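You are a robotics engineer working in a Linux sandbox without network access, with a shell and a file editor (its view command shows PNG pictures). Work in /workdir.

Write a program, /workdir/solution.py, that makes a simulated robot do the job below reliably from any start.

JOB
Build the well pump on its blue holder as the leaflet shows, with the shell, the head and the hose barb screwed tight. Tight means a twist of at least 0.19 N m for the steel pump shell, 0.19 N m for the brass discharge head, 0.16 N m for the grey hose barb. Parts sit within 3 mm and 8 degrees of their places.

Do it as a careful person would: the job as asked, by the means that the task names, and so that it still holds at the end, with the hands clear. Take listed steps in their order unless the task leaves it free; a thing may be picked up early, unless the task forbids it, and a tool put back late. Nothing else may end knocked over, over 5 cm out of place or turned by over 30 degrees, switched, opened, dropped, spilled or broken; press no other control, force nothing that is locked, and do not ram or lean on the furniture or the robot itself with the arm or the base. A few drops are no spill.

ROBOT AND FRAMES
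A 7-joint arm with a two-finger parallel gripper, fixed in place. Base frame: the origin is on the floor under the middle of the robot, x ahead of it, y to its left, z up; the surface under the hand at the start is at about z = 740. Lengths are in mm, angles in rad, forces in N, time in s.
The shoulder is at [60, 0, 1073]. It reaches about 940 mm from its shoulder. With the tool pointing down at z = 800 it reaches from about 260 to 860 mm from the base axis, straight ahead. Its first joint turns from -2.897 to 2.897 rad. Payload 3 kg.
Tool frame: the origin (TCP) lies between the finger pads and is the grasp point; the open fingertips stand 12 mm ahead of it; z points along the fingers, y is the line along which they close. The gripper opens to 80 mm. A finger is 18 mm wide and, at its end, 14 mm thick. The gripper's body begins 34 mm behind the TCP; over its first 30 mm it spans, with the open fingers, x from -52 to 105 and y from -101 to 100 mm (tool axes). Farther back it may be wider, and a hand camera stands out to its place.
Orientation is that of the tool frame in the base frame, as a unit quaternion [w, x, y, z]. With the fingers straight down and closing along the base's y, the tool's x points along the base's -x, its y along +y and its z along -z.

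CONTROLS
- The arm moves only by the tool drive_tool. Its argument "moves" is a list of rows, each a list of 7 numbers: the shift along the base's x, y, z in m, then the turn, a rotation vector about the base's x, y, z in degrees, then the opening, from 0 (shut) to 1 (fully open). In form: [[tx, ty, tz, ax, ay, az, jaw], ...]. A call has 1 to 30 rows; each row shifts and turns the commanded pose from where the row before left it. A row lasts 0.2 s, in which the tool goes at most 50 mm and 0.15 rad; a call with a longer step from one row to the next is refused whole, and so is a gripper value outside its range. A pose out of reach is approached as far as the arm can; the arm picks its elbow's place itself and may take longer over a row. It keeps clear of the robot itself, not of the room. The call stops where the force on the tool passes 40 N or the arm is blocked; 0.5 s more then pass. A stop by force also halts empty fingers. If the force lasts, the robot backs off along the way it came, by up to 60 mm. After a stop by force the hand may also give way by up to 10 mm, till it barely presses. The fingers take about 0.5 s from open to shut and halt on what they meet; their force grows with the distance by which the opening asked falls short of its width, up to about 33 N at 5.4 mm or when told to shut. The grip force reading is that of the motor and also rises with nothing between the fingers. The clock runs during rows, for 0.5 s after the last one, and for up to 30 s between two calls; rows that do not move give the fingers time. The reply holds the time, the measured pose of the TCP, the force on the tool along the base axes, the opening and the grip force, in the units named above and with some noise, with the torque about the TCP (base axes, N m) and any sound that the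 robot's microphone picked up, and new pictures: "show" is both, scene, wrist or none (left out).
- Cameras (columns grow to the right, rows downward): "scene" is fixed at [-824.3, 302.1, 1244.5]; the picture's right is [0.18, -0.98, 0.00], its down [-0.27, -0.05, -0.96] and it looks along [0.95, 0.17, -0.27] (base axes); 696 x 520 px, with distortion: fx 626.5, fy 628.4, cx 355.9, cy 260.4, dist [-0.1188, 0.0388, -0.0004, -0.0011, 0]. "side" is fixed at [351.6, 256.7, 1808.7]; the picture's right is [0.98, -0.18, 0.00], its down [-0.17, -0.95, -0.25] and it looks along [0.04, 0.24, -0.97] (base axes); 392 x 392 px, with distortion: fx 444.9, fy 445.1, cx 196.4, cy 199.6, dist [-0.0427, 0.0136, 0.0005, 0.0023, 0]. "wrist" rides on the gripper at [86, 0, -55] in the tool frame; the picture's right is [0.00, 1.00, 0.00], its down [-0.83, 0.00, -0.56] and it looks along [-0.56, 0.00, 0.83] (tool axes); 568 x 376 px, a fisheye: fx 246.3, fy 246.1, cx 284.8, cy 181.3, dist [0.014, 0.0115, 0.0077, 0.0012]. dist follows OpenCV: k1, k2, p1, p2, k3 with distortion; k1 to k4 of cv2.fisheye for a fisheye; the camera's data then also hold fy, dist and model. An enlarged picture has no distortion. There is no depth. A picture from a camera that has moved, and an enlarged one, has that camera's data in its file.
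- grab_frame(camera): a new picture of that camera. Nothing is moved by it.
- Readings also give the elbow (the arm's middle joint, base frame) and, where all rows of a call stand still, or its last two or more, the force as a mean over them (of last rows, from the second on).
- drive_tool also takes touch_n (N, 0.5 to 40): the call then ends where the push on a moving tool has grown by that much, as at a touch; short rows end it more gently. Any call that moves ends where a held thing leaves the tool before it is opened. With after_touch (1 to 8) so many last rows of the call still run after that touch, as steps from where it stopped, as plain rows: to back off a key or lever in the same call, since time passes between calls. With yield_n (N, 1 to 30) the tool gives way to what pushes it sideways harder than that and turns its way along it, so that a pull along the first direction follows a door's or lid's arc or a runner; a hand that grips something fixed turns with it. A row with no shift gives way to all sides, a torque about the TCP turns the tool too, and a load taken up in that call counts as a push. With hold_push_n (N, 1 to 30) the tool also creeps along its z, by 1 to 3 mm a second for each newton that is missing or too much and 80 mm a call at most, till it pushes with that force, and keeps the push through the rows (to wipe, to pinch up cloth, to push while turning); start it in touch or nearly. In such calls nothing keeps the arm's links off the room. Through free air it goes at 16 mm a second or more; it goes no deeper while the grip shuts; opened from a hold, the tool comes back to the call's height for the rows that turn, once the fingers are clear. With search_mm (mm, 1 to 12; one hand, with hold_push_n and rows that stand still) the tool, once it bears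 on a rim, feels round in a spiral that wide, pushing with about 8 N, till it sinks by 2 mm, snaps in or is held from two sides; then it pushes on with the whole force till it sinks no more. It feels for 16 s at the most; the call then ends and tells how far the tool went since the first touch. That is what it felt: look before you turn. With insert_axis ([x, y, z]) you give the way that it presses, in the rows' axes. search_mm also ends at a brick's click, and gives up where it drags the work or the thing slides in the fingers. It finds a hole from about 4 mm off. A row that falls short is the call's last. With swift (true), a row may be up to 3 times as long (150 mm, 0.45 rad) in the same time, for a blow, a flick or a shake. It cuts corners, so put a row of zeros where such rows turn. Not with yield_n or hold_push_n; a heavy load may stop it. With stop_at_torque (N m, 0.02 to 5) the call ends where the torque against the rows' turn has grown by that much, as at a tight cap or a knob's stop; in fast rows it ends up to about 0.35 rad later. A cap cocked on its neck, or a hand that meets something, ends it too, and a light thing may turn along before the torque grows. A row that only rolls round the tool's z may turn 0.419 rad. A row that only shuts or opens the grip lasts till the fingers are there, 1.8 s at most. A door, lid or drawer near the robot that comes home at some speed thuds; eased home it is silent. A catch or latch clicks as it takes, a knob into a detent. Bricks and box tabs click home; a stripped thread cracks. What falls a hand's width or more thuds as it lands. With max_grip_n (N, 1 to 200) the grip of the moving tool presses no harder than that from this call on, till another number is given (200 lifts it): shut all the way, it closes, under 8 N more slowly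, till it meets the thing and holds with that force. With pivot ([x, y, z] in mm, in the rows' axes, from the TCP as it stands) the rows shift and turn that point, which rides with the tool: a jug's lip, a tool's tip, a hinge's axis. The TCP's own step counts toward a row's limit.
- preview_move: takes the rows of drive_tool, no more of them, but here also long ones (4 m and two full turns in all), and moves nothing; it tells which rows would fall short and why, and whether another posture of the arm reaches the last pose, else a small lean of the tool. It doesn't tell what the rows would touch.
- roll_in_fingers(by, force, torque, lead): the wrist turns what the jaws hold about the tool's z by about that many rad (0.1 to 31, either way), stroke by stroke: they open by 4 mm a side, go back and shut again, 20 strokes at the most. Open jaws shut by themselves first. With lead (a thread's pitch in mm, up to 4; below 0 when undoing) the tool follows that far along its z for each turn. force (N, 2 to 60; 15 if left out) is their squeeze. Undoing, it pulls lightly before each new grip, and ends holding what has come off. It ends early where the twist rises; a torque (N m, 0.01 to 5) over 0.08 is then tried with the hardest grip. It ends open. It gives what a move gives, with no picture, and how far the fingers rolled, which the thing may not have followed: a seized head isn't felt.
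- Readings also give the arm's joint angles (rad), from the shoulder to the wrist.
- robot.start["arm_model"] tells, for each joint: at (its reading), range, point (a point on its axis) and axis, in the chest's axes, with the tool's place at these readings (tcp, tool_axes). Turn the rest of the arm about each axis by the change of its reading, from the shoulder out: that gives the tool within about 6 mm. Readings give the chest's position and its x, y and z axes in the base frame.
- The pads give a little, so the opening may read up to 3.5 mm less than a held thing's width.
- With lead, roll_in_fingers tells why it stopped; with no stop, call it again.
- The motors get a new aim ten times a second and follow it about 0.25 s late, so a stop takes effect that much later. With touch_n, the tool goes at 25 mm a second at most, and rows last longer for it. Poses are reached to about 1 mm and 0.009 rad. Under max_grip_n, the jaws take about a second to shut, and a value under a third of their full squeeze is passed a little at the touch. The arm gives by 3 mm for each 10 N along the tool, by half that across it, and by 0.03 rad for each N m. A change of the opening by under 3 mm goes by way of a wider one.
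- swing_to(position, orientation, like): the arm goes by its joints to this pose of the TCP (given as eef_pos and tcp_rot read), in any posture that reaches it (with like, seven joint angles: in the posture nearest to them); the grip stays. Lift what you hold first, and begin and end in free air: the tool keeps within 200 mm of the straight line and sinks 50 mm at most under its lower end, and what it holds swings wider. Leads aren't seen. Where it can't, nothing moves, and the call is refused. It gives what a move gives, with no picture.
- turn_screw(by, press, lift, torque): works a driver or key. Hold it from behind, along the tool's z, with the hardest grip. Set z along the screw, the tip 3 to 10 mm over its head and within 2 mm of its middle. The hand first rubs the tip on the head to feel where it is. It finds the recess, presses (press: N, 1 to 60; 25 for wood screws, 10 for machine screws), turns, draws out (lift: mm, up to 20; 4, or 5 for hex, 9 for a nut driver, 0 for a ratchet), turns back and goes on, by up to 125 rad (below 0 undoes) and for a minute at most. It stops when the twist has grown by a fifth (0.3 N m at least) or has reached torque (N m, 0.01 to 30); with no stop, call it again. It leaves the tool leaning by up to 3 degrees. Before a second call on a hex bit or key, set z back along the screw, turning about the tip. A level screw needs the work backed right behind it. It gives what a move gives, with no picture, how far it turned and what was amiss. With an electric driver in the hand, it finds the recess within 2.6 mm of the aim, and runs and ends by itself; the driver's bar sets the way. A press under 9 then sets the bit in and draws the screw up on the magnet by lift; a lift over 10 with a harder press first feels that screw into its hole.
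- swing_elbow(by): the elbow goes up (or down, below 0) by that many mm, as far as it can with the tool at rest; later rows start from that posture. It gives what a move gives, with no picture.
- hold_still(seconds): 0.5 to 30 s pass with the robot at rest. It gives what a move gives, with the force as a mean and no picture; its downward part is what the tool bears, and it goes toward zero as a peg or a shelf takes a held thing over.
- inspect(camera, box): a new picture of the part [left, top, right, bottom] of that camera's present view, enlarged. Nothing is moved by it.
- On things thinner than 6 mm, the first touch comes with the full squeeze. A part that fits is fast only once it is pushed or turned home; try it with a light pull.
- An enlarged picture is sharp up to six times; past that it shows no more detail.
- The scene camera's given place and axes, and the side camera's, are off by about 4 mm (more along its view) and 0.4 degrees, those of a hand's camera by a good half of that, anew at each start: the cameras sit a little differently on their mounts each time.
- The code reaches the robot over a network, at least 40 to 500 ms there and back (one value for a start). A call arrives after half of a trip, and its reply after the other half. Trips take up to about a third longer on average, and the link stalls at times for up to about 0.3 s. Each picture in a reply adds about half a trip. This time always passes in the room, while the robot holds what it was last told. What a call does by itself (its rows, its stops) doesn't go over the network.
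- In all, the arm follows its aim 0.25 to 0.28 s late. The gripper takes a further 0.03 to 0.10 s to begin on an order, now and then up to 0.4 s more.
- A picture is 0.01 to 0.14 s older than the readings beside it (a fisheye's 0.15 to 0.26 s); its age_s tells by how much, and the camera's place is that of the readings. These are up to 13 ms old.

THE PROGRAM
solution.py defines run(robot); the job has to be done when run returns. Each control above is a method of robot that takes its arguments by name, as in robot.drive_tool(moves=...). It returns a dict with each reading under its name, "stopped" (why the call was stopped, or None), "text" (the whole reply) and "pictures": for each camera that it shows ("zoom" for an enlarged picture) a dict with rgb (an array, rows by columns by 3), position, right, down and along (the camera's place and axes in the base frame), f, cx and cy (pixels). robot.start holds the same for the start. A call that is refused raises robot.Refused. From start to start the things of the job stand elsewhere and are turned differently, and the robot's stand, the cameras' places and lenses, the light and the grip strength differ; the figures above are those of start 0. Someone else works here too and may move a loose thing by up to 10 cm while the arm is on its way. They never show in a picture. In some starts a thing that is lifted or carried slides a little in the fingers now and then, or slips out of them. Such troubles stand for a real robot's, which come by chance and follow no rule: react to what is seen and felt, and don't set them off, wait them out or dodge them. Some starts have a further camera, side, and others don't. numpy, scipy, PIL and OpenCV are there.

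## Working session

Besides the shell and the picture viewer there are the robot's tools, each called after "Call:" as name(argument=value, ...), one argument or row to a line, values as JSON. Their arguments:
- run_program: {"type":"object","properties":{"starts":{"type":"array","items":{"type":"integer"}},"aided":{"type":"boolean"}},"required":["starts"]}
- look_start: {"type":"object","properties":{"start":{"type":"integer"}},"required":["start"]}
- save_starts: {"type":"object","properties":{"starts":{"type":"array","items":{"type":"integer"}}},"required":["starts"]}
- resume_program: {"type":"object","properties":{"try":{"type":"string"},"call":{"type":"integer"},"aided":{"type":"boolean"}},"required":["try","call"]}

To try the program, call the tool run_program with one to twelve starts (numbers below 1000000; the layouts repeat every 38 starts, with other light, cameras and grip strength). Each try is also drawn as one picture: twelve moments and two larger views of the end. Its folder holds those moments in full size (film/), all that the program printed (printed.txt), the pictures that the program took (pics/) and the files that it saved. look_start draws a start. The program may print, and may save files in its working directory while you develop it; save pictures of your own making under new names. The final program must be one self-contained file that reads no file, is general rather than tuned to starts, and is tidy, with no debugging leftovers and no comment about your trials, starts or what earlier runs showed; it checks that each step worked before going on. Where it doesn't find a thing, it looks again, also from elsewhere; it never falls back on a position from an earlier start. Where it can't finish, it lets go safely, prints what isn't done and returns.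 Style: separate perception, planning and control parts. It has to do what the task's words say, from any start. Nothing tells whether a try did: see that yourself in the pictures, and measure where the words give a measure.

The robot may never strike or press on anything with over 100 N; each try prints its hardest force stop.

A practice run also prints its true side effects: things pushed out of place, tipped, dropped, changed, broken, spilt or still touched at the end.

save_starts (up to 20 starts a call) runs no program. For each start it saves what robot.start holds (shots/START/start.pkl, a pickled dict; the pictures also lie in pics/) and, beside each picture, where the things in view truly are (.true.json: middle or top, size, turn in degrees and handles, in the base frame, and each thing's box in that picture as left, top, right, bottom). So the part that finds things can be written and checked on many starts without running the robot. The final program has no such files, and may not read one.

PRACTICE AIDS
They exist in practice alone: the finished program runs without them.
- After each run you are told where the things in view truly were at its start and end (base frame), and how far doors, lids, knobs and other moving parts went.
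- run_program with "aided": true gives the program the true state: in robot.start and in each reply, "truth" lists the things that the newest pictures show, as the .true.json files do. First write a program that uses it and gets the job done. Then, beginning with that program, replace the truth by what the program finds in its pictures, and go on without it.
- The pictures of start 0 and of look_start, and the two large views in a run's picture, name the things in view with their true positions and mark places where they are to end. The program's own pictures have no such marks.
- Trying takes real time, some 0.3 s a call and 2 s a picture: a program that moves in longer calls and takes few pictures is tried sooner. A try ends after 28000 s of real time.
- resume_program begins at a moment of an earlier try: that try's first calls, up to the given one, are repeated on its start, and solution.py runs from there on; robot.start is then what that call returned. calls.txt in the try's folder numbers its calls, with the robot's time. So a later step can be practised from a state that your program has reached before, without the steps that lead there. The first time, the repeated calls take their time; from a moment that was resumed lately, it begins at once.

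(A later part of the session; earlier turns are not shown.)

```bash
cd /workdir; cut -c1-230 runs/021_start0/log.txt
```

```text
[3 t8.2 c2] fit_holder [362.79 588.28 743.01] 0.88
[27 t19.9 c10] leaflet [-38.6 210.7   0. ] 0.62
[41 t43.5 c13] holder [365.06 588.01 740.43] 0.002 mount [ 1.32 -0.56  0.2   0.78  2.69 -2.46]
[41 t43.5 c20] leaflet [-38. 217.   0.] 0.53
[41 t43.5 c40] survey 14 she[495 663]0.91 hea[585 550]0.87 bea[600 410]0.74 pop[196 616]0.92 dif[118 548]0.91 dif[347 425]0.91 dif[160 705]0.87 dif[309 709]0.87 imp[244 694]0.88 imp[201 501]0.80 imp[435 495]0.79 scr[504 457]0.83 i
[41 t43.5 c40] == step 2 (screen)
[41 t43.5 c42]  take screen [504. 457.] [ 139. -132.] lean 43 head 120 cost 2.2
[46 t81.9 c42]   close 0.41 [-0.04 -1.11]
[51 t88.9 c42]   taken op 52.6 held [-12.4    0.01  12.73]
[54 t93.0 c44]   inhand 0.64 166 [ 0.09 -0.04 -1.02] [-0.11  1.17 -0.1 ]
[60 t105.4 c44]   released 58.0 rest 38
[61 t105.4 c44]   axis 0.59 210 [-0.4  0.4 42.7] 1.5
[61 t105.4 c44] == step 3 (impeller)
[61 t105.4 c45]  take impeller [244. 694.] [-121.  106.] lean 0 head -165 cost 0.5
[65 t112.1 c46]   wide pop[195 617]0.80 dif[311 712]0.91 dif[162 705]0.78 imp[244 694]0.73 imp[350 506]0.65 imp[434 495]0.60
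[67 t117.3 c46]   close 0.62 [-0.04  0.52]
[72 t124.4 c46]   taken op 13.5 held [-0.12  0.   20.37]
[75 t126.9 c47]   inhand 0.76 75 [ 0.07 -0.42 -0.  ] [ 1.58  1.55 -1.01]
[88 t136.6 c47]     drive_tool STOP stopped in row 7: the force on the tool changed by as much as was asked; the commanded pose now lies on the row's line, as far along as the tool got [364.8, 587.7, 917.3] F [0.6, 0.4, -3.1] T [0
[99 t146.9 c47]     drive_tool STOP stopped in row 6: the force on the tool changed by as much as was asked; the commanded pose now lies on the row's line, as far along as the tool got [364.8, 587.4, 923.3] F [0.5, -0.6, 0.0] T [0
[107 t160.2 c47]   released 117.3 rest 75
[108 t160.2 c47]   axis 0.63 101 [-0.8  0.3 77.9] 0.5
[108 t160.2 c47] == step 4 (diffuser)
[108 t160.2 c48]  take diffuser [347. 425.] [ -19. -163.] lean 43 head 120 cost 2.1
[112 t165.8 c49]   wide dif[346 426]0.81 imp[201 501]0.75 imp[435 496]0.74 imp[352 505]0.72
[114 t170.8 c49]   close 0.58 [-0.39  0.95]
[119 t177.7 c49]   taken op 46.6 held [-12.65  -0.01  14.  ]
[122 t180.7 c49]   inhand 0.82 145 [0.18 0.02 0.17] [-0.09 -0.18 -0.09]
[133 t192.4 c49]     drive_tool STOP stopped in row 5: the force on the tool changed by as much as was asked; the commanded pose now lies on the row's line, as far along as the tool got [365.8, 587.4, 831.2] F [-0.4, -0.1, -0.4] T
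[135 t196.6 c49]   released 71.9 rest 70
[136 t196.6 c50]   axis 0.73 187 [-0.4  0.9 70.7] 3.4
[136 t196.6 c50] == step 5 (impeller)
[136 t196.6 c50]  take impeller [201. 501.] [-164.  -87.] lean 0 head 180 cost 0.6
[140 t203.1 c51]   wide pop[195 617]0.85 dif[119 549]0.80 imp[201 501]0.73 imp[351 505]0.57
[142 t208.2 c52]   close 0.6 [-0.18  0.33]
[147 t215.0 c52]   taken op 14.6 held [ 0.17  0.   20.97]
[150 t217.9 c52]   inhand 0.79 80 [ 0.46 -0.12 -0.  ] [ 0.15  1.58 -4.6 ]
[160 t230.7 c52]   released 115.6 rest 95
[161 t230.7 c52]   axis 0.71 98 [-0.8 -0.6 95. ] 0.5
[161 t230.7 c52] == step 6 (diffuser)
[161 t230.7 c52]  take diffuser [118. 548.] [-247.  -39.] lean 43 head 180 cost 2.2
[165 t235.4 c54]   wide pop[196 617]0.83 dif[121 549]0.84
[167 t240.5 c54]   close 0.68 [1.15 0.73]
[174 t249.0 c54]   taken op 47.0 held [-13.06   0.01  14.58]
[177 t251.6 c54]   inhand 0.73 148 [0.23 0.04 0.21] [-0.27 -0.2  -0.25]
[183 t261.0 c54]   released 89.9 rest 90
[184 t261.0 c54]   axis 0.81 156 [ 0.5 -0.5 88.2] 2.3
[184 t261.0 c54] == step 7 (impeller)
[184 t261.0 c55]  take impeller [435. 495.] [ 70. -93.] lean 0 head 165 cost 0.6
[188 t266.5 c56]   wide imp[352 506]0.80 imp[435 495]0.70 bar[592 650]0.66 hea[584 551]0.57
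[190 t271.6 c56]   close 0.56 [-0.49  0.21]
[197 t280.0 c56]   taken op 15.0 held [ 0.49 -0.05 21.17]
[200 t282.7 c56]   inhand 0.66 84 [ 0.5  -0.08 -0.  ] [0.16 1.16 4.46]
[207 t294.5 c56]   released 114.6 rest 115
[208 t294.5 c56]   axis 0.63 98 [ -1.2  -1.1 115.6] 2.4
[208 t294.5 c56] == step 8 (diffuser)
[208 t294.5 c57]  take diffuser [160. 705.] [-205.  118.] lean 43 head 15 cost 2.4
[212 t300.7 c58]   wide pop[195 617]0.80 dif[311 711]0.90 dif[163 707]0.85
[214 t306.1 c58]   close 0.69 [0.98 1.16]
[219 t312.9 c58]   taken op 47.3 held [-12.67  -0.06  13.98]
[222 t316.9 c58]   inhand 0.77 147 [ 0.17 -0.1   0.16] [0.31 0.07 0.29]
[228 t325.7 c58]   released 110.0 rest 110
[229 t325.7 c59]   axis 0.66 176 [ -0.1   0.3 111.7] 0.6
[229 t325.7 c59] == step 9 (impeller)
[229 t325.7 c59]  take impeller [352. 505.] [-13. -83.] lean 0 head -135 cost 1.5
[233 t331.2 c60]   wide pop[196 616]0.83 imp[352 505]0.70
[235 t336.3 c60]   close 0.6 [-0.45  0.85]
[242 t344.9 c60]   taken op 14.9 held [ 0.7   0.02 21.06]
[245 t347.6 c60]   inhand 0.73 83 [ 0.13  0.07 -0.  ] [-0.73  1.36  4.04]
[257 t361.9 c60]   released 134.4 rest 135
[258 t361.9 c61]   axis 0.58 96 [ -0.5  -1.  133.5] 2.8
[258 t361.9 c61] == step 10 (diffuser)
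[258 t361.9 c61]  take diffuser [309. 709.] [-56. 122.] lean 0 head -120 cost 0.5
[262 t366.4 c62]   wide pop[195 617]0.83 dif[311 712]0.85
[264 t371.5 c62]   close 0.71 [1.38 1.2 ]
[269 t378.4 c62]   taken op 47.1 held [-0.13 -0.03 18.77]
[272 t382.7 c63]   inhand 0.75 126 [ 0.21 -0.02 -0.  ] [-0.03 -0.21 -0.  ]
[285 t396.1 c63]   released 129.8 rest 130
[286 t396.1 c63]   axis 0.71 185 [  0.3  -1.3 129.9] 0.4
[286 t396.1 c63] == step 11 (bearing)
[286 t396.1 c63]  take bearing [600. 410.] [ 234. -178.] lean 0 head -150 cost 0.4
[290 t400.9 c64]   wide bea[598 412]0.81 hea[586 554]0.63
[292 t405.9 c65]   close 0.62 [-1.32  1.62]
[297 t412.8 c65]   taken op 17.2 held [ 0.18 -0.06 23.97]
[300 t417.0 c65]   inhand 0.85 122 [ 0.59 -0.25  0.  ] [ 0.62 -0.59 -0.  ]
[306 t424.5 c65]   released 150.2 rest 150
[307 t424.5 c65]   axis 0.83 174 [  0.3   0.1 148.5] 0.1
[307 t424.5 c65] == step 12 (shell)
[307 t424.5 c68]  take shell [495. 663.] [130.  75.] lean 0 head -120 cost 1.0
[311 t431.8 c69]   wide she[496 663]0.83 hea[585 550]0.86
[313 t436.7 c69]   close 0.47 [1.08 0.47]
[318 t443.4 c69]   taken op 53.6 held [ 0.27 -0.09 89.87]
[321 t446.7 c69]   inhand 0.71 136 [0.69 0.07 0.  ] [-0.09  0.39  0.  ]
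[328 t462.1 c69]   released 64.9 rest 65
[329 t462.1 c69]   axis 0.68 196 [-0.1 -0.4 63.1] 0.1
[341 t473.4 c70]     roll_in_fingers STOP None [365.1, 588.0, 893.1] F [0.6, -0.2, 0.5] T [-0.01, 0.02, 0.0] op 68.6 {'fingers rolled': 17.802, 'strokes': 7}
[342 t535.1 c70]     roll_in_fingers STOP the twist at the wrist rose to the torque asked for [365.1, 587.9, 892.1] F [1.0, 0.5, 0.3] T [-0.02, 0.04, 0.0] op 67.6 {'fingers rolled': 0.716, 'strokes': 2}
[345 t560.9 c70]   twist 0.27 z [  0.1  -0.1 151.8]
[347 t563.0 c70] == step 13 (head)
[347 t563.0 c70]  take head [585. 550.] [220. -38.] lean 0 head -75 cost 0.5
[351 t567.3 c71]   wide hea[585 551]0.84 bar[591 650]0.68
[353 t572.1 c71]   close 0.78 [0.54 0.36]
[358 t578.9 c71]   taken op 47.4 held [ 0.05  0.16 32.57]
[361 t581.6 c72]   inhand 0.79 189 [ 0.1 -0.1  0. ] [ 0.02  0.2  -0.  ]
[373 t592.9 c72]   released 165.5 rest 165.5
[374 t592.9 c72]   axis 0.78 222 [  0.1  -0.3 165.3] 0.3
[386 t603.5 c72]     roll_in_fingers STOP the twist at the wrist rose to the torque asked for [364.9, 588.1, 935.2] F [0.1, 0.6, -0.3] T [0.02, 0.01, -0.01] op 71.6 {'fingers rolled': 17.994, 'strokes': 8}
[389 t681.6 c72]   twist 0.29 z [ -0.2   0.1 194.8]
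[391 t683.5 c72] == step 14 (poppet)
[391 t683.5 c72]  take poppet [196. 616.] [-169.   29.] lean 0 head -165 cost 0.4
[395 t687.9 c73]   wide pop[196 615]0.78
[397 t692.3 c73]   close 0.84 [-1.08  1.04]
[402 t699.2 c73]   taken op 11.8 held [ 0.16 -0.04 21.86]
[405 t702.3 c73]   inhand 0.79 78 [-0.52 -0.07  0.  ] [ 0.08 -0.78 -0.  ]
[411 t709.1 c73]   released 196.5 rest 195
[412 t709.1 c73]   axis 0.62 133 [  0.4  -0.1 194.6] 0.9
[412 t709.1 c73] == step 15 (barb)
[412 t709.1 c74]  take barb [591. 648.] [226.  60.] lean 43 head 90 cost 2.2
[417 t715.2 c74]   wide bar[591 650]0.68
[419 t719.6 c75]   close 0.54 [0.1  0.45]
[424 t726.4 c75]   taken op 19.7 held [-21.77   0.01  23.68]
[427 t729.5 c75]   inhand 0.7 111 [0.29 0.1  0.27] [-0.16  0.78 -0.15]
[440 t742.0 c75]   released 199.6 rest 199.5
[441 t742.0 c75]   axis 0.69 167 [ -0.1  -0.2 198. ] 0.1
[447 t750.8 c75]     roll_in_fingers STOP None [364.5, 588.4, 953.6] F [-0.2, 0.5, 0.6] T [0.0, 0.01, 0.0] op 58.7 {'fingers rolled': 16.232, 'strokes': 6}
[448 t812.7 c75]     roll_in_fingers STOP the twist at the wrist rose to the torque asked for [364.7, 588.1, 953.3] F [-0.1, -0.1, -0.4] T [0.02, -0.03, 0.0] op 58.8 {'fingers rolled': 2.234, 'strokes': 3}
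[451 t841.2 c75]   twist 0.23 z [ -0.4   0.2 212.9]
[454 t844.4 c75] END
```

View /workdir/runs/021_start0/film.png

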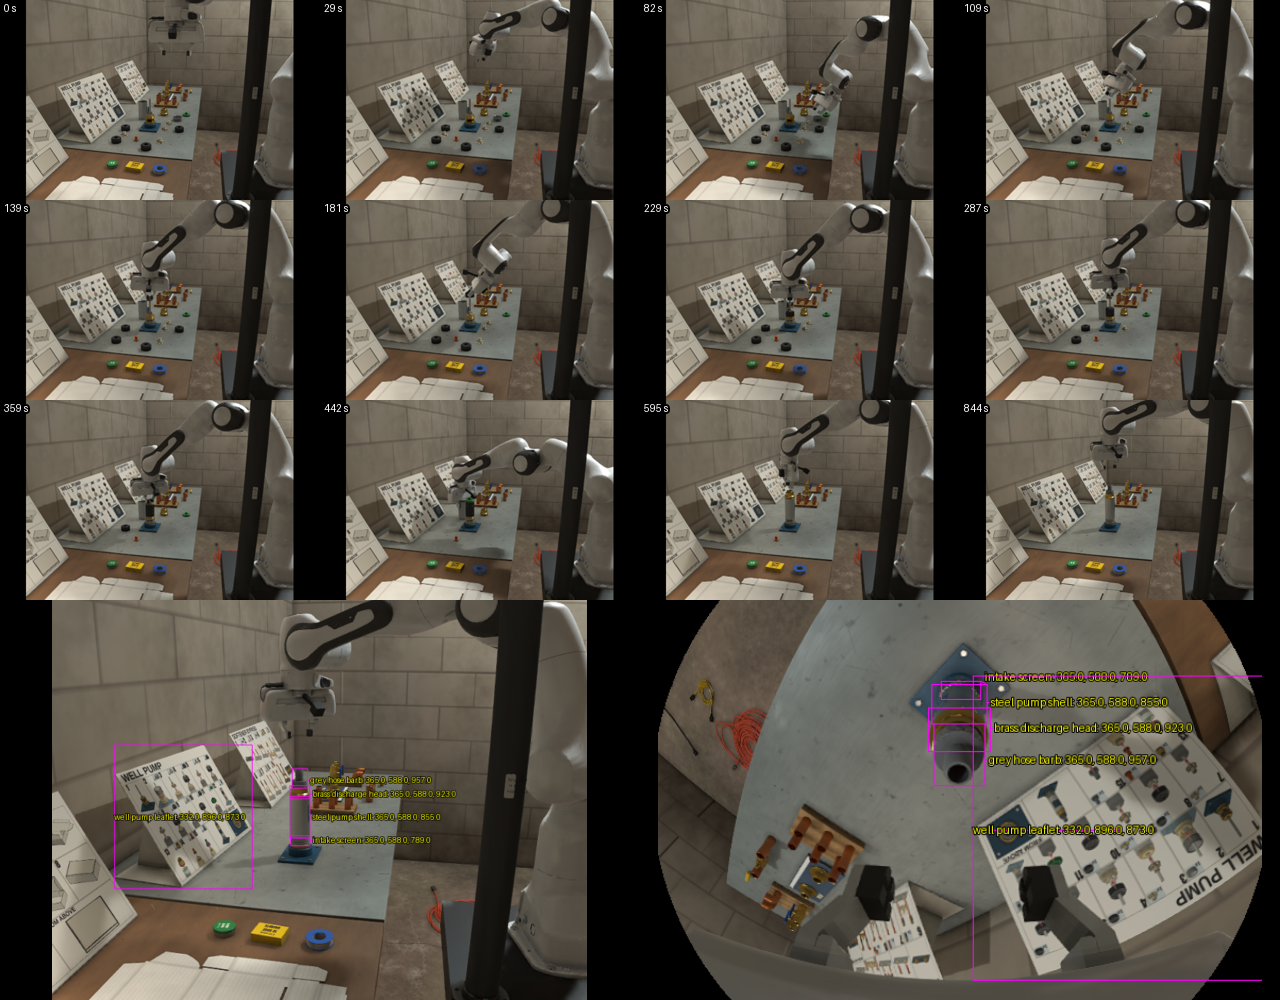

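```bash
cd /workdir; ls -l --time-style=full-iso runs/021_start0 | awk '{print $7,$9}' | head -8; cat > tools/chk.py <<'EOF'
"""Short digest of runs: python3 tools/chk.py 022"""
import sys,glob,re
for d in sorted(glob.glob(f'/workdir/runs/{sys.argv[1]}_start*'),key=lambda d:int(d.split('start')[1])):
    try: ls=open(d+'/log.txt').read().split('\n')
    except FileNotFoundError: print(d,'no log'); continue
    print('#',d.split('/')[-1],ls[-2][:22], next((l.split('] ')[1] for l in ls if '] holder' in l),''))
    step=''; touches=0
    for l in ls:
        if not l: continue
        n=l.split(' ')[0][1:]; b=l.split('] ',1)[1].strip(); show=False
        if b.startswith('=='): step=b.split()[2]
        w=b.split()
        if w[0] in('SETBACK','parked','sound'): show=True
        if w[0]=='survey': 
            sc=re.findall(r'\](\d\.\d\d)',b); b=f"survey {w[1]} min {min(sc,default=0)}"; show=step!='' or w[1]!='14'
        if w[0]=='close' and float(w[1])<.42: show=True
        if w[0]=='inhand':
            v=[float(x) for x in re.findall(r'-?\d+\.\d*',b)]
            show=v[0]<.55 or max(map(abs,v[1:4]))>1.6 or max(map(abs,v[4:7]))>7
        if w[0]=='axis' and float(w[1])<.5: show=True
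        if w[0]=='twist' and float(w[1])>.36: show=True
        if 'STOP' in b and 'roll_in' not in b:
            b=re.sub(r'stopped in row \d+: ','',b); b=re.sub(r'the force on the tool changed.*?tool got','touch',b); show=True
            b=re.sub(r' T \[.*','',b)
        if show: print('  ',n,'s'+step,b[:150])
EOF
python3 tools/chk.py 021
```

```text
 
00:00:00.000000000 calls.txt
20:19:28.650816035 film
00:00:00.000000000 film.png
20:18:51.795077611 log.txt
20:18:51.799815177 looks.pkl
20:16:29.307436287 pics
20:18:51.795077611 printed.txt
# 021_start0 [454 t844.4 c75] END holder [365.06 588.01 740.43
   46 s2 close 0.41 [-0.04 -1.11]
   88 s3 drive_tool STOP touch [364.8, 587.7, 917.3] F [0.6, 0.4, -3.1]
   99 s3 drive_tool STOP touch [364.8, 587.4, 923.3] F [0.5, -0.6, 0.0]
   133 s4 drive_tool STOP touch [365.8, 587.4, 831.2] F [-0.4, -0.1, -0.4]
```

Call:
run_program(
  starts=[2,3,4,5],
)

```text
start 2: the program ran to its end; ended at 874 s after 494 calls; force stops 0; side effects: none; picture: runs/022_start2/film.png
truly, at the start (base frame, mm): intake screen middle [331.0, 607.0, 751.0], turned -119.0 degrees; cream impeller middle [169.0, 343.0, 750.0], turned -76.0 degrees; black diffuser middle [226.0, 427.0, 752.0], turned -142.0 degrees; cream impeller middle [134.0, 467.0, 750.0], turned 148.0 degrees; black diffuser middle [-18.0, 408.0, 752.0], turned 109.0 degrees; cream impeller middle [167.0, 689.0, 750.0], turned 88.0 degrees; black diffuser middle [88.0, 558.0, 752.0], turned -12.0 degrees; cream impeller middle [260.0, 643.0, 750.0], turned 176.0 degrees; black diffuser middle [49.0, 630.0, 752.0], turned 0.0 degrees; green top bearing middle [477.0, 357.0, 750.0], turned -3.0 degrees; orange check poppet middle [101.0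, 410.0, 752.0], turned 76.0 degrees; steel pump shell middle [487.0, 737.0, 794.0], turned 47.0 degrees; brass discharge head middle [324.0, 394.0, 762.0], turned 54.0 degrees; grey hose barb middle [350.0, 475.0, 762.0], turned 151.0 degrees; well pump leaflet middle [220.0, 823.0, 873.0], turned -1.0 degrees
truly, at the end (base frame, mm): intake screen middle [215.0, 538.0, 789.0], turned -102.0 degrees; cream impeller middle [215.0, 538.0, 885.0], turned -60.0 degrees; black diffuser middle [215.0, 537.0, 842.0], turned -127.0 degrees; cream impeller middle [215.0, 538.0, 825.0], turned 120.0 degrees; black diffuser middle [215.0, 538.0, 822.0], turned 64.0 degrees; cream impeller middle [215.0, 538.0, 845.0], turned 59.0 degrees; black diffuser middle [215.0, 538.0, 862.0], turned -24.0 degrees; cream impeller middle [215.0, 538.0, 865.0], turned -179.0 degrees; black diffuser middle [215.0, 538.0, 882.0], turned -16.0 degrees; green top bearing middle [215.0, 538.0, 900.0], turned 22.0 degrees; orange check poppet middle [215.0, 538.0, 947.0], turned 93.0 degrees; steel pump shell middle [215.0, 538.0, 855.0], turned 37.0 degrees; brass discharge head middle [215.0, 538.0, 923.0], turned 71.0 degrees; grey hose barb middle [215.0, 538.0, 958.0], turned 158.0 degrees; well pump leaflet middle [220.0, 823.0, 873.0], turned -1.0 degrees
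step 2 (screen): the part shows at 42.4370566446745
The pump is built and screwed tight.

start 3: the program ran to its end; ended at 2399 s after 1155 calls; force stops 1, the hardest at 40 N; side effects: none; picture: runs/022_start3/film.png
truly, at the start (base frame, mm): intake screen middle [145.0, -421.0, 751.0], turned 73.0 degrees; cream impeller middle [76.0, -462.0, 750.0], turned -166.0 degrees; black diffuser middle [251.0, -342.0, 752.0], turned 101.0 degrees; cream impeller middle [275.0, -647.0, 750.0], turned 178.0 degrees; black diffuser middle [329.0, -446.0, 752.0], turned 109.0 degrees; cream impeller middle [247.0, -247.0, 750.0], turned -118.0 degrees; black diffuser middle [370.0, -366.0, 752.0], turned 15.0 degrees; cream impeller middle [170.0, -302.0, 750.0], turned -21.0 degrees; black diffuser middle [398.0, -493.0, 752.0], turned 53.0 degrees; green top bearing middle [169.0, -679.0, 750.0], turned 82.0 degrees; orange check poppet middle [127.0, -744.0, 752.0], turned -114.0 degrees; steel pump shell middle [45.0, -714.0, 794.0], turned 25.0 degrees; brass discharge head middle [21.0, -575.0, 762.0], turned -77.0 degrees; grey hose barb middle [249.0, -734.0, 762.0], turned -177.0 degrees
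truly, at the end (base frame, mm): intake screen middle [229.0, -533.0, 789.0], turned 83.0 degrees; cream impeller middle [229.0, -532.0, 825.0], turned -135.0 degrees; black diffuser middle [228.0, -533.0, 822.0], turned 116.0 degrees; cream impeller middle [229.0, -532.0, 845.0], turned 165.0 degrees; black diffuser middle [329.0, -446.0, 752.0], turned 109.0 degrees; cream impeller middle [247.0, -247.0, 750.0], turned -118.0 degrees; black diffuser middle [314.0, -335.0, 752.0], turned 22.0 degrees; cream impeller middle [229.0, -533.0, 865.0], turned -16.0 degrees; black diffuser middle [398.0, -493.0, 752.0], turned 53.0 degrees; green top bearing middle [169.0, -679.0, 750.0], turned 82.0 degrees; orange check poppet middle [127.0, -744.0, 752.0], turned -114.0 degrees; steel pump shell middle [45.0, -714.0, 794.0], turned 25.0 degrees; brass discharge head middle [21.0, -575.0, 762.0], turned -77.0 degrees; grey hose barb middle [249.0, -734.0, 762.0], turned -177.0 degrees
step 2 (screen): the part shows at 43.770260948526925
Setback: the hand was stopped on its way.
Setback: the impeller has left the fingers.
step 5 (impeller): the part shows at 116.63191479072441
Setback: the diffuser does not go onto the pump.
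Setback: the diffuser does not go onto the pump.
Setback: the diffuser does not go onto the pump.
Setback: the diffuser does not go onto the pump.
Setback: the diffuser does not go onto the pump.
Setback: the diffuser does not go onto the pump.
Setback: the diffuser does not go onto the pump.
Setback: the diffuser does not go onto the pump.
Not done: step 6 (diffuser), step 7 (impeller), step 8 (diffuser), step 9 (impeller), step 10 (diffuser), step 11 (bearing), step 12 (shell), step 13 (head), step 14 (poppet), step 15 (barb)

start 4: the program ran to its end; ended at 934 s after 481 calls; force stops 0; side effects: none; picture: runs/022_start4/film.png
truly, at the start (base frame, mm): intake screen middle [363.0, 448.0, 751.0], turned -161.0 degrees; cream impeller middle [89.0, 522.0, 750.0], turned 101.0 degrees; black diffuser middle [92.0, 670.0, 752.0], turned -153.0 degrees; cream impeller middle [269.0, 458.0, 750.0], turned -13.0 degrees; black diffuser middle [-5.0, 543.0, 752.0], turned -69.0 degrees; cream impeller middle [257.0, 725.0, 750.0], turned 158.0 degrees; black diffuser middle [0.0, 633.0, 752.0], turned 21.0 degrees; cream impeller middle [151.0, 784.0, 750.0], turned -32.0 degrees; black diffuser middle [-3.0, 716.0, 752.0], turned 59.0 degrees; green top bearing middle [300.0, 534.0, 750.0], turned 169.0 degrees; orange check poppet middle [428.0, 699.0, 752.0], turned -179.0 degrees; steel pump shell middle [406.0, 626.0, 794.0], turned 150.0 degrees; brass discharge head middle [420.0, 545.0, 762.0], turned 171.0 degrees; grey hose barb middle [334.0, 767.0, 762.0], turned 19.0 degrees
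truly, at the end (base frame, mm): intake screen middle [215.0, 638.0, 789.0], turned -168.0 degrees; cream impeller middle [215.0, 638.0, 825.0], turned 121.0 degrees; black diffuser middle [214.0, 638.0, 882.0], turned -169.0 degrees; cream impeller middle [215.0, 638.0, 845.0], turned 0.0 degrees; black diffuser middle [215.0, 638.0, 822.0], turned -100.0 degrees; cream impeller middle [215.0, 638.0, 885.0], turned 180.0 degrees; black diffuser middle [215.0, 638.0, 842.0], turned 6.0 degrees; cream impeller middle [215.0, 638.0, 865.0], turned -64.0 degrees; black diffuser middle [215.0, 638.0, 862.0], turned 29.0 degrees; green top bearing middle [215.0, 638.0, 900.0], turned -174.0 degrees; orange check poppet middle [215.0, 639.0, 947.0], turned -168.0 degrees; steel pump shell middle [215.0, 638.0, 855.0], turned 165.0 degrees; brass discharge head middle [215.0, 638.0, 923.0], turned 179.0 degrees; grey hose barb middle [215.0, 638.0, 957.0], turned 61.0 degrees; well pump leaflet middle [264.0, 962.0, 873.0], turned -1.0 degrees
step 2 (screen): the part shows at 43.102508177673485
The pump is built and screwed tight.

start 5: the program ran to its end; ended at 1114 s after 676 calls; force stops 0; side effects: none; picture: runs/022_start5/film.png
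truly, at the start (base frame, mm): intake screen middle [844.0, 97.0, 751.0], turned -26.0 degrees; cream impeller middle [306.0, 182.0, 750.0], turned 136.0 degrees; black diffuser middle [506.0, -15.0, 752.0], turned 108.0 degrees; cream impeller middle [635.0, 249.0, 750.0], turned -98.0 degrees; black diffuser middle [602.0, 349.0, 752.0], turned -113.0 degrees; cream impeller middle [429.0, 164.0, 750.0], turned 107.0 degrees; black diffuser middle [486.0, 215.0, 752.0], turned 24.0 degrees; cream impeller middle [524.0, 446.0, 750.0], turned 8.0 degrees; black diffuser middle [452.0, 329.0, 752.0], turned 67.0 degrees; green top bearing middle [736.0, -108.0, 750.0], turned 68.0 degrees; orange check poppet middle [724.0, 32.0, 752.0], turned -117.0 degrees; steel pump shell middle [629.0, -48.0, 794.0], turned -173.0 degrees; brass discharge head middle [483.0, 101.0, 762.0], turned -141.0 degrees; grey hose barb middle [523.0, 285.0, 762.0], turned 134.0 degrees
truly, at the end (base frame, mm): intake screen middle [603.0, 158.0, 789.0], turned 13.0 degrees; cream impeller middle [603.0, 158.0, 885.0], turned 136.0 degrees; black diffuser middle [603.0, 158.0, 822.0], turned 108.0 degrees; cream impeller middle [603.0, 158.0, 845.0], turned -43.0 degrees; black diffuser middle [603.0, 158.0, 862.0], turned -143.0 degrees; cream impeller middle [603.0, 158.0, 865.0], turned 75.0 degrees; black diffuser middle [603.0, 158.0, 882.0], turned 9.0 degrees; cream impeller middle [603.0, 158.0, 825.0], turned 15.0 degrees; black diffuser middle [603.0, 159.0, 842.0], turned 52.0 degrees; green top bearing middle [603.0, 158.0, 900.0], turned 99.0 degrees; orange check poppet middle [603.0, 158.0, 947.0], turned -132.0 degrees; steel pump shell middle [603.0, 158.0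, 855.0], turned -156.0 degrees; brass discharge head middle [603.0, 158.0, 923.0], turned -138.0 degrees; grey hose barb middle [603.0, 158.0, 958.0], turned 119.0 degrees; well pump leaflet middle [905.0, 294.0, 873.0], turned -46.0 degrees
step 2 (screen): the part shows at 42.29653326356379
Setback: the impeller does not go onto the pump.
The pump is built and screwed tight.
```

```bash
cd /workdir; python3 tools/chk.py 022
```

```text
# 022_start2 [494 t874.2 c68] END holder [214.86 538.02 740.11
   110 s4 drive_tool STOP touch [214.5, 538.1, 828.2] F [0.2, 0.2, 0.0]
   138 s5 drive_tool STOP touch [216.3, 539.4, 922.9] F [0.3, 0.4, 0.2]
   177 s6 drive_tool STOP touch [214.7, 537.8, 848.7] F [0.0, -0.2, 1.5]
   198 s7 drive_tool STOP touch [215.4, 537.5, 924.2] F [-0.2, -0.3, 0.0]
   256 s9 drive_tool STOP touch [215.1, 538.1, 923.0] F [-0.6, 1.1, -0.7]
   349 s12 drive_tool STOP touch [215.1, 538.2, 895.2] F [-1.3, -1.9, -4.2]
   397 s13 drive_tool STOP touch [214.8, 538.8, 938.8] F [-0.2, -0.2, -2.5]
   469 s15 drive_tool STOP touch [214.4, 538.6, 976.3] F [0.3, -0.7, 0.1]
   475 s15 drive_tool STOP touch [214.7, 538.0, 972.6] F [0.6, -1.2, 0.7]
# 022_start3 [1155 t2398.6 c767] EN holder [ 228.45 -532.43  740.46
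   155 s5 drive_tool STOP touch [228.1, -531.1, 896.2] F [-0.5, -1.0, 0.3]
   156 s5 drive_tool STOP the force on the tool passed its limit at 40 N (the readings are from after the stop); the commanded pose is now the measured one [228
   156 s5 SETBACK put_on the hand was stopped on its way
   157 s5 drive_tool STOP the held thing left the tool; the commanded pose is now the measured one [227.4, -531.9, 943.3] F [-0.3, 0.5, 0.2]
   160 s5 inhand 0.29 32 [ 10.53   0.44 -12.34] [ 2.1  -0.34  0.45]
   160 s5 SETBACK put_down the impeller has left the fingers
   216 s5 survey 10 min 0.74
   257 s6 drive_tool STOP touch [228.4, -532.2, 863.6] F [0.0, 0.2, 1.6]
   260 s6 drive_tool STOP touch [228.4, -532.2, 863.5] F [-0.8, 0.3, 1.0]
   263 s6 drive_tool STOP touch [228.2, -532.4, 863.6] F [0.2, 0.1, 0.4]
   266 s6 drive_tool STOP touch [229.8, -533.1, 863.5] F [0.3, 0.6, 1.5]
   270 s6 drive_tool STOP touch [228.6, -531.8, 863.4] F [-0.4, -0.8, 0.6]
   273 s6 drive_tool STOP touch [227.3, -533.3, 863.6] F [-0.3, 0.2, 0.6]
   276 s6 drive_tool STOP touch [228.2, -532.6, 863.7] F [-0.3, 0.0, 1.3]
   279 s6 drive_tool STOP touch [229.1, -531.2, 863.3] F [-0.1, 0.9, 1.0]
   283 s6 drive_tool STOP touch [226.6, -532.2, 863.4] F [-0.6, 0.8, 0.6]
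   287 s6 drive_tool STOP touch [229.2, -533.9, 863.2] F [0.2, 0.3, 0.6]
   288 s6 SETBACK put_on the diffuser does not go onto the pump
   294 s6 drive_tool STOP touch [314.5, -334.9, 760.0] F [0.8, 0.2, 0.6]
   296 s6 parked [ 313.92 -334.7   740.46]
   350 s6 survey 9 min 0.75
   368 s6 drive_tool STOP touch [229.1, -531.9, 862.3] F [-0.3, 0.1, 0.5]
   373 s6 drive_tool STOP touch [228.5, -532.4, 862.4] F [0.2, 0.2, 1.4]
   376 s6 drive_tool STOP touch [228.6, -532.3, 862.4] F [0.5, -0.4, 0.6]
   382 s6 drive_tool STOP touch [229.7, -532.8, 862.4] F [-0.3, -0.5, 1.3]
   387 s6 drive_tool STOP touch [228.1, -531.3, 862.4] F [0.0, 0.5, 0.8]
   390 s6 drive_tool STOP touch [227.7, -533.7, 862.2] F [-0.5, 0.5, 0.5]
   396 s6 drive_tool STOP touch [228.6, -531.8, 862.4] F [-0.1, 0.3, 0.6]
   400 s6 drive_tool STOP touch [228.8, -530.9, 862.3] F [-0.2, -0.3, 0.6]
   404 s6 drive_tool STOP touch [226.6, -531.5, 862.0] F [0.0, -0.5, 0.2]
   407 s6 drive_tool STOP touch [228.5, -533.9, 862.3] F [0.7, 0.0, 1.0]
   408 s6 SETBACK put_on the diffuser does not go onto the pump
   414 s6 drive_tool STOP touch [314.1, -335.4, 758.4] F [-0.1, -0.3, 0.4]
   416 s6 parked [ 313.92 -334.7   740.46]
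   470 s6 survey 9 min 0.77
   486 s6 drive_tool STOP touch [227.8, -533.5, 863.0] F [0.9, -0.4, 0.6]
   490 s6 drive_tool STOP touch [228.7, -531.9, 863.1] F [0.7, 0.0, 1.3]
   493 s6 drive_tool STOP touch [229.0, -533.3, 863.0] F [0.2, 0.0, 0.1]
   498 s6 drive_tool STOP touch [229.6, -532.9, 863.1] F [0.2, -0.1, -0.2]
   501 s6 drive_tool STOP touch [228.0, -531.1, 862.8] F [0.8, -0.5, 0.8]
   505 s6 drive_tool STOP touch [228.6, -533.8, 862.6] F [0.5, 0.1, 0.6]
   509 s6 drive_tool STOP touch [228.6, -533.8, 862.8] F [-1.0, 0.0, 2.0]
   513 s6 drive_tool STOP touch [229.1, -530.9, 862.6] F [-0.7, -0.4, 0.8]
   518 s6 drive_tool STOP touch [226.8, -532.5, 862.5] F [0.7, 0.1, 0.8]
   523 s6 drive_tool STOP touch [229.5, -534.1, 862.5] F [0.1, 0.2, 0.2]
   524 s6 SETBACK put_on the diffuser does not go onto the pump
   530 s6 drive_tool STOP touch [313.9, -334.5, 759.0] F [-0.2, 0.0, 0.4]
   532 s6 parked [ 313.92 -334.7   740.46]
   586 s6 survey 9 min 0.75
   604 s6 drive_tool STOP touch [228.6, -532.5, 863.6] F [-0.4, -0.2, 0.8]
   607 s6 drive_tool STOP touch [228.8, -532.5, 863.3] F [0.3, 0.4, 0.5]
   610 s6 drive_tool STOP touch [227.8, -532.5, 863.2] F [0.2, 0.0, 0.8]
   616 s6 drive_tool STOP touch [229.7, -532.3, 863.2] F [-0.2, 0.2, 1.4]
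   619 s6 drive_tool STOP touch [228.0, -531.9, 863.4] F [-0.2, 0.1, 0.1]
   623 s6 drive_tool STOP touch [228.2, -533.5, 863.4] F [0.5, -0.3, 0.4]
   627 s6 drive_tool STOP touch [227.9, -532.4, 863.4] F [0.3, -0.9, 0.5]
   630 s6 drive_tool STOP touch [229.6, -531.1, 863.1] F [0.4, 0.4, 1.1]
   635 s6 drive_tool STOP touch [226.7, -532.4, 863.2] F [0.1, 0.6, 1.2]
   639 s6 drive_tool STOP touch [229.2, -534.1, 863.2] F [-0.3, 0.6, 0.5]
   640 s6 SETBACK put_on the diffuser does not go onto the pump
   646 s6 drive_tool STOP touch [313.6, -335.5, 759.6] F [0.4, 0.4, 1.2]
   648 s6 parked [ 313.92 -334.7   740.46]
   702 s6 survey 9 min 0.76
   720 s6 drive_tool STOP touch [228.9, -532.4, 863.8] F [0.1, 0.1, 2.0]
   723 s6 drive_tool STOP touch [227.6, -532.6, 863.8] F [0.7, 0.1, 0.7]
   727 s6 drive_tool STOP touch [228.6, -531.6, 863.8] F [0.3, 1.5, 1.4]
   732 s6 drive_tool STOP touch [229.3, -531.2, 863.4] F [-0.3, 0.7, 0.2]
   735 s6 drive_tool STOP touch [228.2, -531.5, 863.7] F [-0.2, 0.4, 0.5]
   738 s6 drive_tool STOP touch [227.9, -533.7, 863.7] F [-0.7, -0.1, 1.0]
   744 s6 drive_tool STOP touch [229.0, -532.5, 863.7] F [0.2, 1.4, 0.7]
   748 s6 drive_tool STOP touch [228.7, -530.2, 863.5] F [-0.6, 0.0, 1.2]
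   751 s6 drive_tool STOP touch [226.4, -531.2, 863.5] F [1.2, -0.4, 1.4]
   756 s6 drive_tool STOP touch [229.2, -533.8, 863.4] F [-0.1, 2.6, 1.0]
   757 s6 SETBACK put_on the diffuser does not go onto the pump
   763 s6 drive_tool STOP touch [313.2, -334.6, 759.8] F [-0.2, 0.5, 1.1]
   765 s6 parked [ 313.92 -334.7   740.46]
   819 s6 survey 9 min 0.77
   835 s6 drive_tool STOP touch [228.7, -532.7, 863.1] F [0.5, -0.6, 2.0]
   838 s6 drive_tool STOP touch [228.6, -533.0, 863.1] F [-0.2, -0.1, 0.6]
   843 s6 drive_tool STOP touch [228.8, -532.4, 863.1] F [-0.3, 0.9, 1.1]
   846 s6 drive_tool STOP touch [229.0, -532.1, 863.3] F [0.6, -0.5, 1.4]
   849 s6 drive_tool STOP touch [227.7, -531.6, 863.2] F [0.2, 0.2, 1.2]
   852 s6 drive_tool STOP touch [228.2, -533.8, 863.0] F [-1.1, 0.3, 0.6]
   855 s6 drive_tool STOP touch [228.7, -532.5, 863.1] F [0.3, 0.0, 0.2]
   858 s6 drive_tool STOP touch [228.9, -530.5, 863.0] F [-0.3, 0.0, 0.4]
   861 s6 drive_tool STOP touch [226.7, -532.3, 862.7] F [-0.2, 0.9, 1.3]
   866 s6 drive_tool STOP touch [229.5, -533.6, 862.9] F [-0.4, 0.2, 0.5]
   867 s6 SETBACK put_on the diffuser does not go onto the pump
   873 s6 drive_tool STOP touch [314.3, -334.8, 758.7] F [-0.5, 0.8, 0.2]
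   875 s6 parked [ 313.92 -334.7   740.46]
   929 s6 survey 9 min 0.77
   950 s6 drive_tool STOP touch [227.3, -531.9, 863.4] F [-0.8, 1.0, 0.3]
   953 s6 drive_tool STOP touch [227.5, -531.6, 863.3] F [0.3, 0.0, 0.2]
   956 s6 drive_tool STOP touch [228.6, -532.1, 863.3] F [0.4, 0.6, 0.9]
   959 s6 drive_tool STOP touch [228.5, -531.9, 863.4] F [0.5, -0.3, 0.8]
   963 s6 drive_tool STOP touch [227.5, -531.3, 863.6] F [0.1, 0.2, 0.5]
   966 s6 drive_tool STOP touch [227.7, -533.3, 863.4] F [0.4, 1.0, 0.8]
   970 s6 drive_tool STOP touch [228.4, -532.2, 863.4] F [0.1, 0.7, 1.2]
   974 s6 drive_tool STOP touch [228.8, -530.4, 863.1] F [-0.7, 0.0, 0.7]
   977 s6 drive_tool STOP touch [226.8, -532.4, 863.2] F [-0.2, 0.3, 1.0]
   980 s6 drive_tool STOP touch [228.7, -533.3, 863.3] F [-0.2, 0.6, 0.6]
   981 s6 SETBACK put_on the diffuser does not go onto the pump
   987 s6 drive_tool STOP touch [313.5, -334.5, 759.4] F [-0.7, -0.5, 0.5]
   989 s6 parked [ 313.92 -334.7   740.46]
   1043 s6 survey 9 min 0.75
   1061 s6 drive_tool STOP touch [227.9, -532.2, 863.4] F [0.1, 0.7, -0.1]
   1064 s6 drive_tool STOP touch [228.1, -532.2, 863.2] F [-0.8, 0.8, 0.9]
   1067 s6 drive_tool STOP touch [227.9, -531.3, 863.3] F [-0.5, 0.2, 0.8]
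   1070 s6 drive_tool STOP touch [229.3, -532.3, 863.3] F [0.0, -0.1, 1.1]
   1074 s6 drive_tool STOP touch [227.4, -531.0, 863.3] F [-0.1, 0.3, 0.7]
   1079 s6 drive_tool STOP touch [227.5, -533.1, 863.2] F [-0.1, -0.4, 1.1]
   1082 s6 drive_tool STOP touch [227.3, -532.2, 863.3] F [-0.2, 0.0, -0.2]
   1085 s6 drive_tool STOP touch [229.1, -530.7, 863.3] F [-0.4, 0.2, 0.6]
   1088 s6 drive_tool STOP touch [226.6, -531.7, 863.2] F [0.1, 0.1, 0.8]
   1091 s6 drive_tool STOP touch [228.9, -533.3, 863.1] F [0.5, -1.3, 0.8]
   1092 s6 SETBACK put_on the diffuser does not go onto the pump
   1098 s6 drive_tool STOP touch [313.6, -334.7, 759.4] F [-0.4, 0.7, 2.1]
   1100 s6 parked [ 313.92 -334.7   740.46]
   1154 s6 survey 9 min 0.76
# 022_start4 [481 t934.2 c69] END holder [215.   637.83 740.1 
   173 s6 drive_tool STOP touch [213.8, 637.8, 848.9] F [-0.6, 0.1, 0.6]
   381 s13 drive_tool STOP touch [215.1, 638.3, 939.0] F [0.3, 0.6, -3.1]
# 022_start5 [676 t1113.6 c85] END holder [602.91 157.95 739.57
   95 s3 drive_tool STOP touch [602.5, 158.4, 900.4] F [-0.1, -1.2, -0.7]
   104 s3 drive_tool STOP touch [602.0, 158.5, 924.0] F [0.7, -2.5, 2.0]
   111 s3 drive_tool STOP touch [602.4, 158.5, 917.1] F [1.1, 0.2, -0.5]
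   148 s4 drive_tool STOP touch [603.1, 157.2, 828.2] F [-0.5, 0.0, 1.4]
   177 s5 drive_tool STOP touch [603.4, 158.1, 916.9] F [-0.2, 0.3, -0.7]
   191 s5 drive_tool STOP touch [603.7, 157.9, 923.2] F [-0.6, 0.1, 2.8]
   203 s5 drive_tool STOP touch [603.8, 158.0, 911.0] F [2.5, 0.5, -2.5]
   211 s5 drive_tool STOP touch [603.6, 157.9, 922.2] F [-2.7, -1.9, -0.3]
   223 s5 drive_tool STOP touch [603.4, 160.0, 925.6] F [0.6, -1.3, 0.1]
   231 s5 drive_tool STOP touch [603.9, 157.9, 916.8] F [-2.4, -0.9, -1.6]
   241 s5 drive_tool STOP touch [603.4, 158.3, 923.3] F [-1.4, -0.4, 1.0]
   252 s5 drive_tool STOP touch [603.7, 158.3, 922.3] F [-2.8, -1.3, 0.1]
   260 s5 drive_tool STOP touch [601.3, 159.5, 925.9] F [1.2, -0.8, 1.8]
   272 s5 drive_tool STOP touch [604.1, 158.1, 913.4] F [-1.1, 2.3, -2.2]
   273 s5 SETBACK put_on the impeller does not go onto the pump
   279 s5 drive_tool STOP touch [518.3, 412.6, 760.9] F [0.7, 0.2, 1.3]
   281 s5 parked [517.84 412.44 739.57]
   305 s5 survey 11 min 0.73
   412 s8 drive_tool STOP touch [603.2, 156.7, 867.8] F [-0.7, 0.1, 1.3]
   466 s10 drive_tool STOP touch [602.9, 159.1, 888.3] F [-0.7, 0.3, 0.3]
   525 s12 drive_tool STOP touch [603.4, 158.1, 894.2] F [1.0, -0.3, -1.8]
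   570 s13 drive_tool STOP touch [603.4, 158.3, 937.7] F [-0.1, -0.1, -2.4]
   617 s14 drive_tool STOP touch [602.2, 158.6, 964.9] F [0.6, 2.0, 1.5]
   655 s15 drive_tool STOP touch [603.3, 158.9, 972.1] F [0.8, 1.9, 0.1]
```

```bash
cd /workdir; for s in 2 3 4 5; do echo "# $s"; awk '/== step/{p=($0~/impeller/)} p' runs/022_start$s/log.txt | grep -E 'take imp|inhand|taken|STOP|released' | sed -E 's/ t[0-9.]+ c[0-9]+\]//; s/stopped in row ([0-9]+): the force on the tool changed.*tool got/r\1/; s/drive_tool STOP//; s/ +/ /g' | cut -c1-130 | head -24; done
```

```text
# 2
[65 take impeller [135. 467.] [-80. -71.] lean 0 head -135 cost 0.6
[76 taken op 14.5 held [ 0.04 -0.02 21.09]
[79 inhand 0.67 80 [ 0.48 -0.03 0. ] [ 0.01 1.37 -2.06]
[91 released 115.1 rest 75
[113 take impeller [167. 689.] [-48. 151.] lean 0 head -105 cost 1.0
[125 taken op 14.2 held [-0.21 -0.03 20.69]
[128 inhand 0.63 77 [ 1.12 -0.07 -0. ] [0.06 1.61 0.96]
[138 r6 [216.3, 539.4, 922.9] F [0.3, 0.4, 0.2] T [0.01, -0.03, 0.01] op 12.9 {}
[152 released 116.2 rest 95
[180 take impeller [260. 643.] [ 45. 105.] lean 15 head -75 cost 1.3
[191 taken op 14.0 held [-6.17 -0.05 22.66]
[194 inhand 0.74 75 [ 0.72 -0. 0.19] [-0.38 2.19 1.76]
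[198 r6 [215.4, 537.5, 924.2] F [-0.2, -0.3, 0.0] T [0.0, 0.02, 0.03] op 12.9 {}
[212 released 114.8 rest 115
[237 take impeller [170. 343.] [ -45. -195.] lean 15 head -90 cost 1.5
[248 taken op 14.0 held [-5.94 -0.03 21.59]
[251 inhand 0.75 73 [ 0.6 -0.05 0.16] [0.01 1.83 1.06]
[256 r6 [215.1, 538.1, 923.0] F [-0.6, 1.1, -0.7] T [-0.02, -0.01, 0.01] op 13.0 {}
[271 released 135.1 rest 135
# 3
[68 take impeller [ 77. -462.] [ 58. -157.] lean 0 head 120 cost 0.7
[80 taken op 14.1 held [-0.3 -0.02 20.54]
[83 inhand 0.7 76 [ 0.73 0.02 -0. ] [0.02 1.04 0.72]
[96 released 116.0 rest 75
[127 take impeller [ 275. -648.] [ 48. 114.] lean 15 head 105 cost 1.2
[141 taken op 13.9 held [-6.52 0. 22.51]
[144 inhand 0.72 76 [ 0.54 -0.06 0.14] [-0.37 1.7 2.15]
[155 r17 [228.1, -531.1, 896.2] F [-0.5, -1.0, 0.3] T [-0.04, -0.01, 0.01] op 12.8 {}
[156 stopped in row 1: the force on the tool passed its limit at 40 N (the readings are from after the stop); the commanded pose i
[157 stopped in row 3: the held thing left the tool; the commanded pose is now the measured one [227.4, -531.9, 943.3] F [-0.3, 0.
[160 inhand 0.29 32 [ 10.53 0.44 -12.34] [ 2.1 -0.34 0.45]
[216 take impeller [ 170. -301.] [-122. -206.] lean 15 head 105 cost 1.8
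[226 taken op 13.4 held [-6.18 0.09 21.68]
[229 inhand 0.77 73 [0.7 0.12 0.19] [ 0.94 2.13 -5.41]
[236 released 114.9 rest 95
# 4
[63 take impeller [ 89. 522.] [-125. -116.] lean 0 head -165 cost 0.6
[77 taken op 14.9 held [-0.39 0.01 21.1 ]
[80 inhand 0.87 83 [-0.43 -0.03 0. ] [-0.06 1.31 4.18]
[95 released 117.3 rest 75
[126 take impeller [269. 458.] [ 55. -179.] lean 0 head -165 cost 0.6
[139 taken op 14.9 held [ 0.14 -0.05 20.8 ]
[142 inhand 0.84 82 [-0.15 0.09 -0. ] [-0.42 1.13 4.29]
[150 released 116.3 rest 95
[176 take impeller [151. 784.] [-64. 146.] lean 0 head -60 cost 1.1
[190 taken op 15.0 held [ 1.01 0. 21.7 ]
[193 inhand 0.69 85 [ 0.05 -0.06 -0. ] [-0.08 1.89 -3.64]
[206 released 114.7 rest 115
[236 take impeller [258. 725.] [43. 87.] lean 15 head -165 cost 2.3
[249 taken op 15.0 held [-5.75 0.04 21.96]
[252 inhand 0.78 81 [0.72 0.1 0.19] [-0.23 2.48 -0.76]
[258 released 134.6 rest 135
# 5
[68 take impeller [524. 447.] [-260. 148.] lean 0 head 135 cost 0.6
[82 taken op 13.4 held [-0.16 0.08 21.63]
[85 inhand 0.82 75 [-1.18 -0.16 0. ] [ 0.8 1.82 -3.69]
[95 r15 [602.5, 158.4, 900.4] F [-0.1, -1.2, -0.7] T [0.02, 0.06, 0.0] op 13.4 {}
[104 r5 [602.0, 158.5, 924.0] F [0.7, -2.5, 2.0] T [-0.03, 0.0, -0.03] op 13.4 {}
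[111 r8 [602.4, 158.5, 917.1] F [1.1, 0.2, -0.5] T [0.02, 0.04, 0.03] op 13.4 {}
[121 released 116.4 rest 75
[151 take impeller [635. 249.] [-42. 87.] lean 0 head -150 cost 0.9
[163 taken op 13.7 held [ 0.55 0. 20.93]
[166 inhand 0.75 77 [ 0.29 -0.02 0. ] [0.23 1.59 4.13]
[177 r7 [603.4, 158.1, 916.9] F [-0.2, 0.3, -0.7] T [-0.03, 0.02, -0.02] op 13.2 {}
[191 r5 [603.7, 157.9, 923.2] F [-0.6, 0.1, 2.8] T [0.0, 0.04, 0.0] op 13.2 {}
[203 r9 [603.8, 158.0, 911.0] F [2.5, 0.5, -2.5] T [-0.02, 0.01, 0.01] op 13.2 {}
[211 r4 [603.6, 157.9, 922.2] F [-2.7, -1.9, -0.3] T [-0.02, 0.04, -0.01] op 13.2 {}
[223 r3 [603.4, 160.0, 925.6] F [0.6, -1.3, 0.1] T [0.0, 0.0, -0.02] op 13.2 {}
[231 r7 [603.9, 157.9, 916.8] F [-2.4, -0.9, -1.6] T [-0.05, 0.04, -0.03] op 13.2 {}
[241 r4 [603.4, 158.3, 923.3] F [-1.4, -0.4, 1.0] T [-0.01, 0.02, -0.03] op 13.2 {}
[252 r5 [603.7, 158.3, 922.3] F [-2.8, -1.3, 0.1] T [0.01, 0.05, -0.03] op 13.2 {}
[260 r5 [601.3, 159.5, 925.9] F [1.2, -0.8, 1.8] T [-0.02, -0.04, -0.02] op 13.2 {}
[272 r8 [604.1, 158.1, 913.4] F [-1.1, 2.3, -2.2] T [0.0, 0.04, -0.01] op 13.2 {}
[277 inhand 0.79 74 [-0.53 -0.05 0.01] [ 0.41 -0.24 0.22]
[279 r6 [518.3, 412.6, 760.9] F [0.7, 0.2, 1.3] T [-0.01, 0.0, -0.04] op 13.2 {}
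[305 take impeller [518. 413.] [-241. 120.] lean 0 head 135 cost 0.5
[318 taken op 15.0 held [-0.65 0.02 20.13]
```

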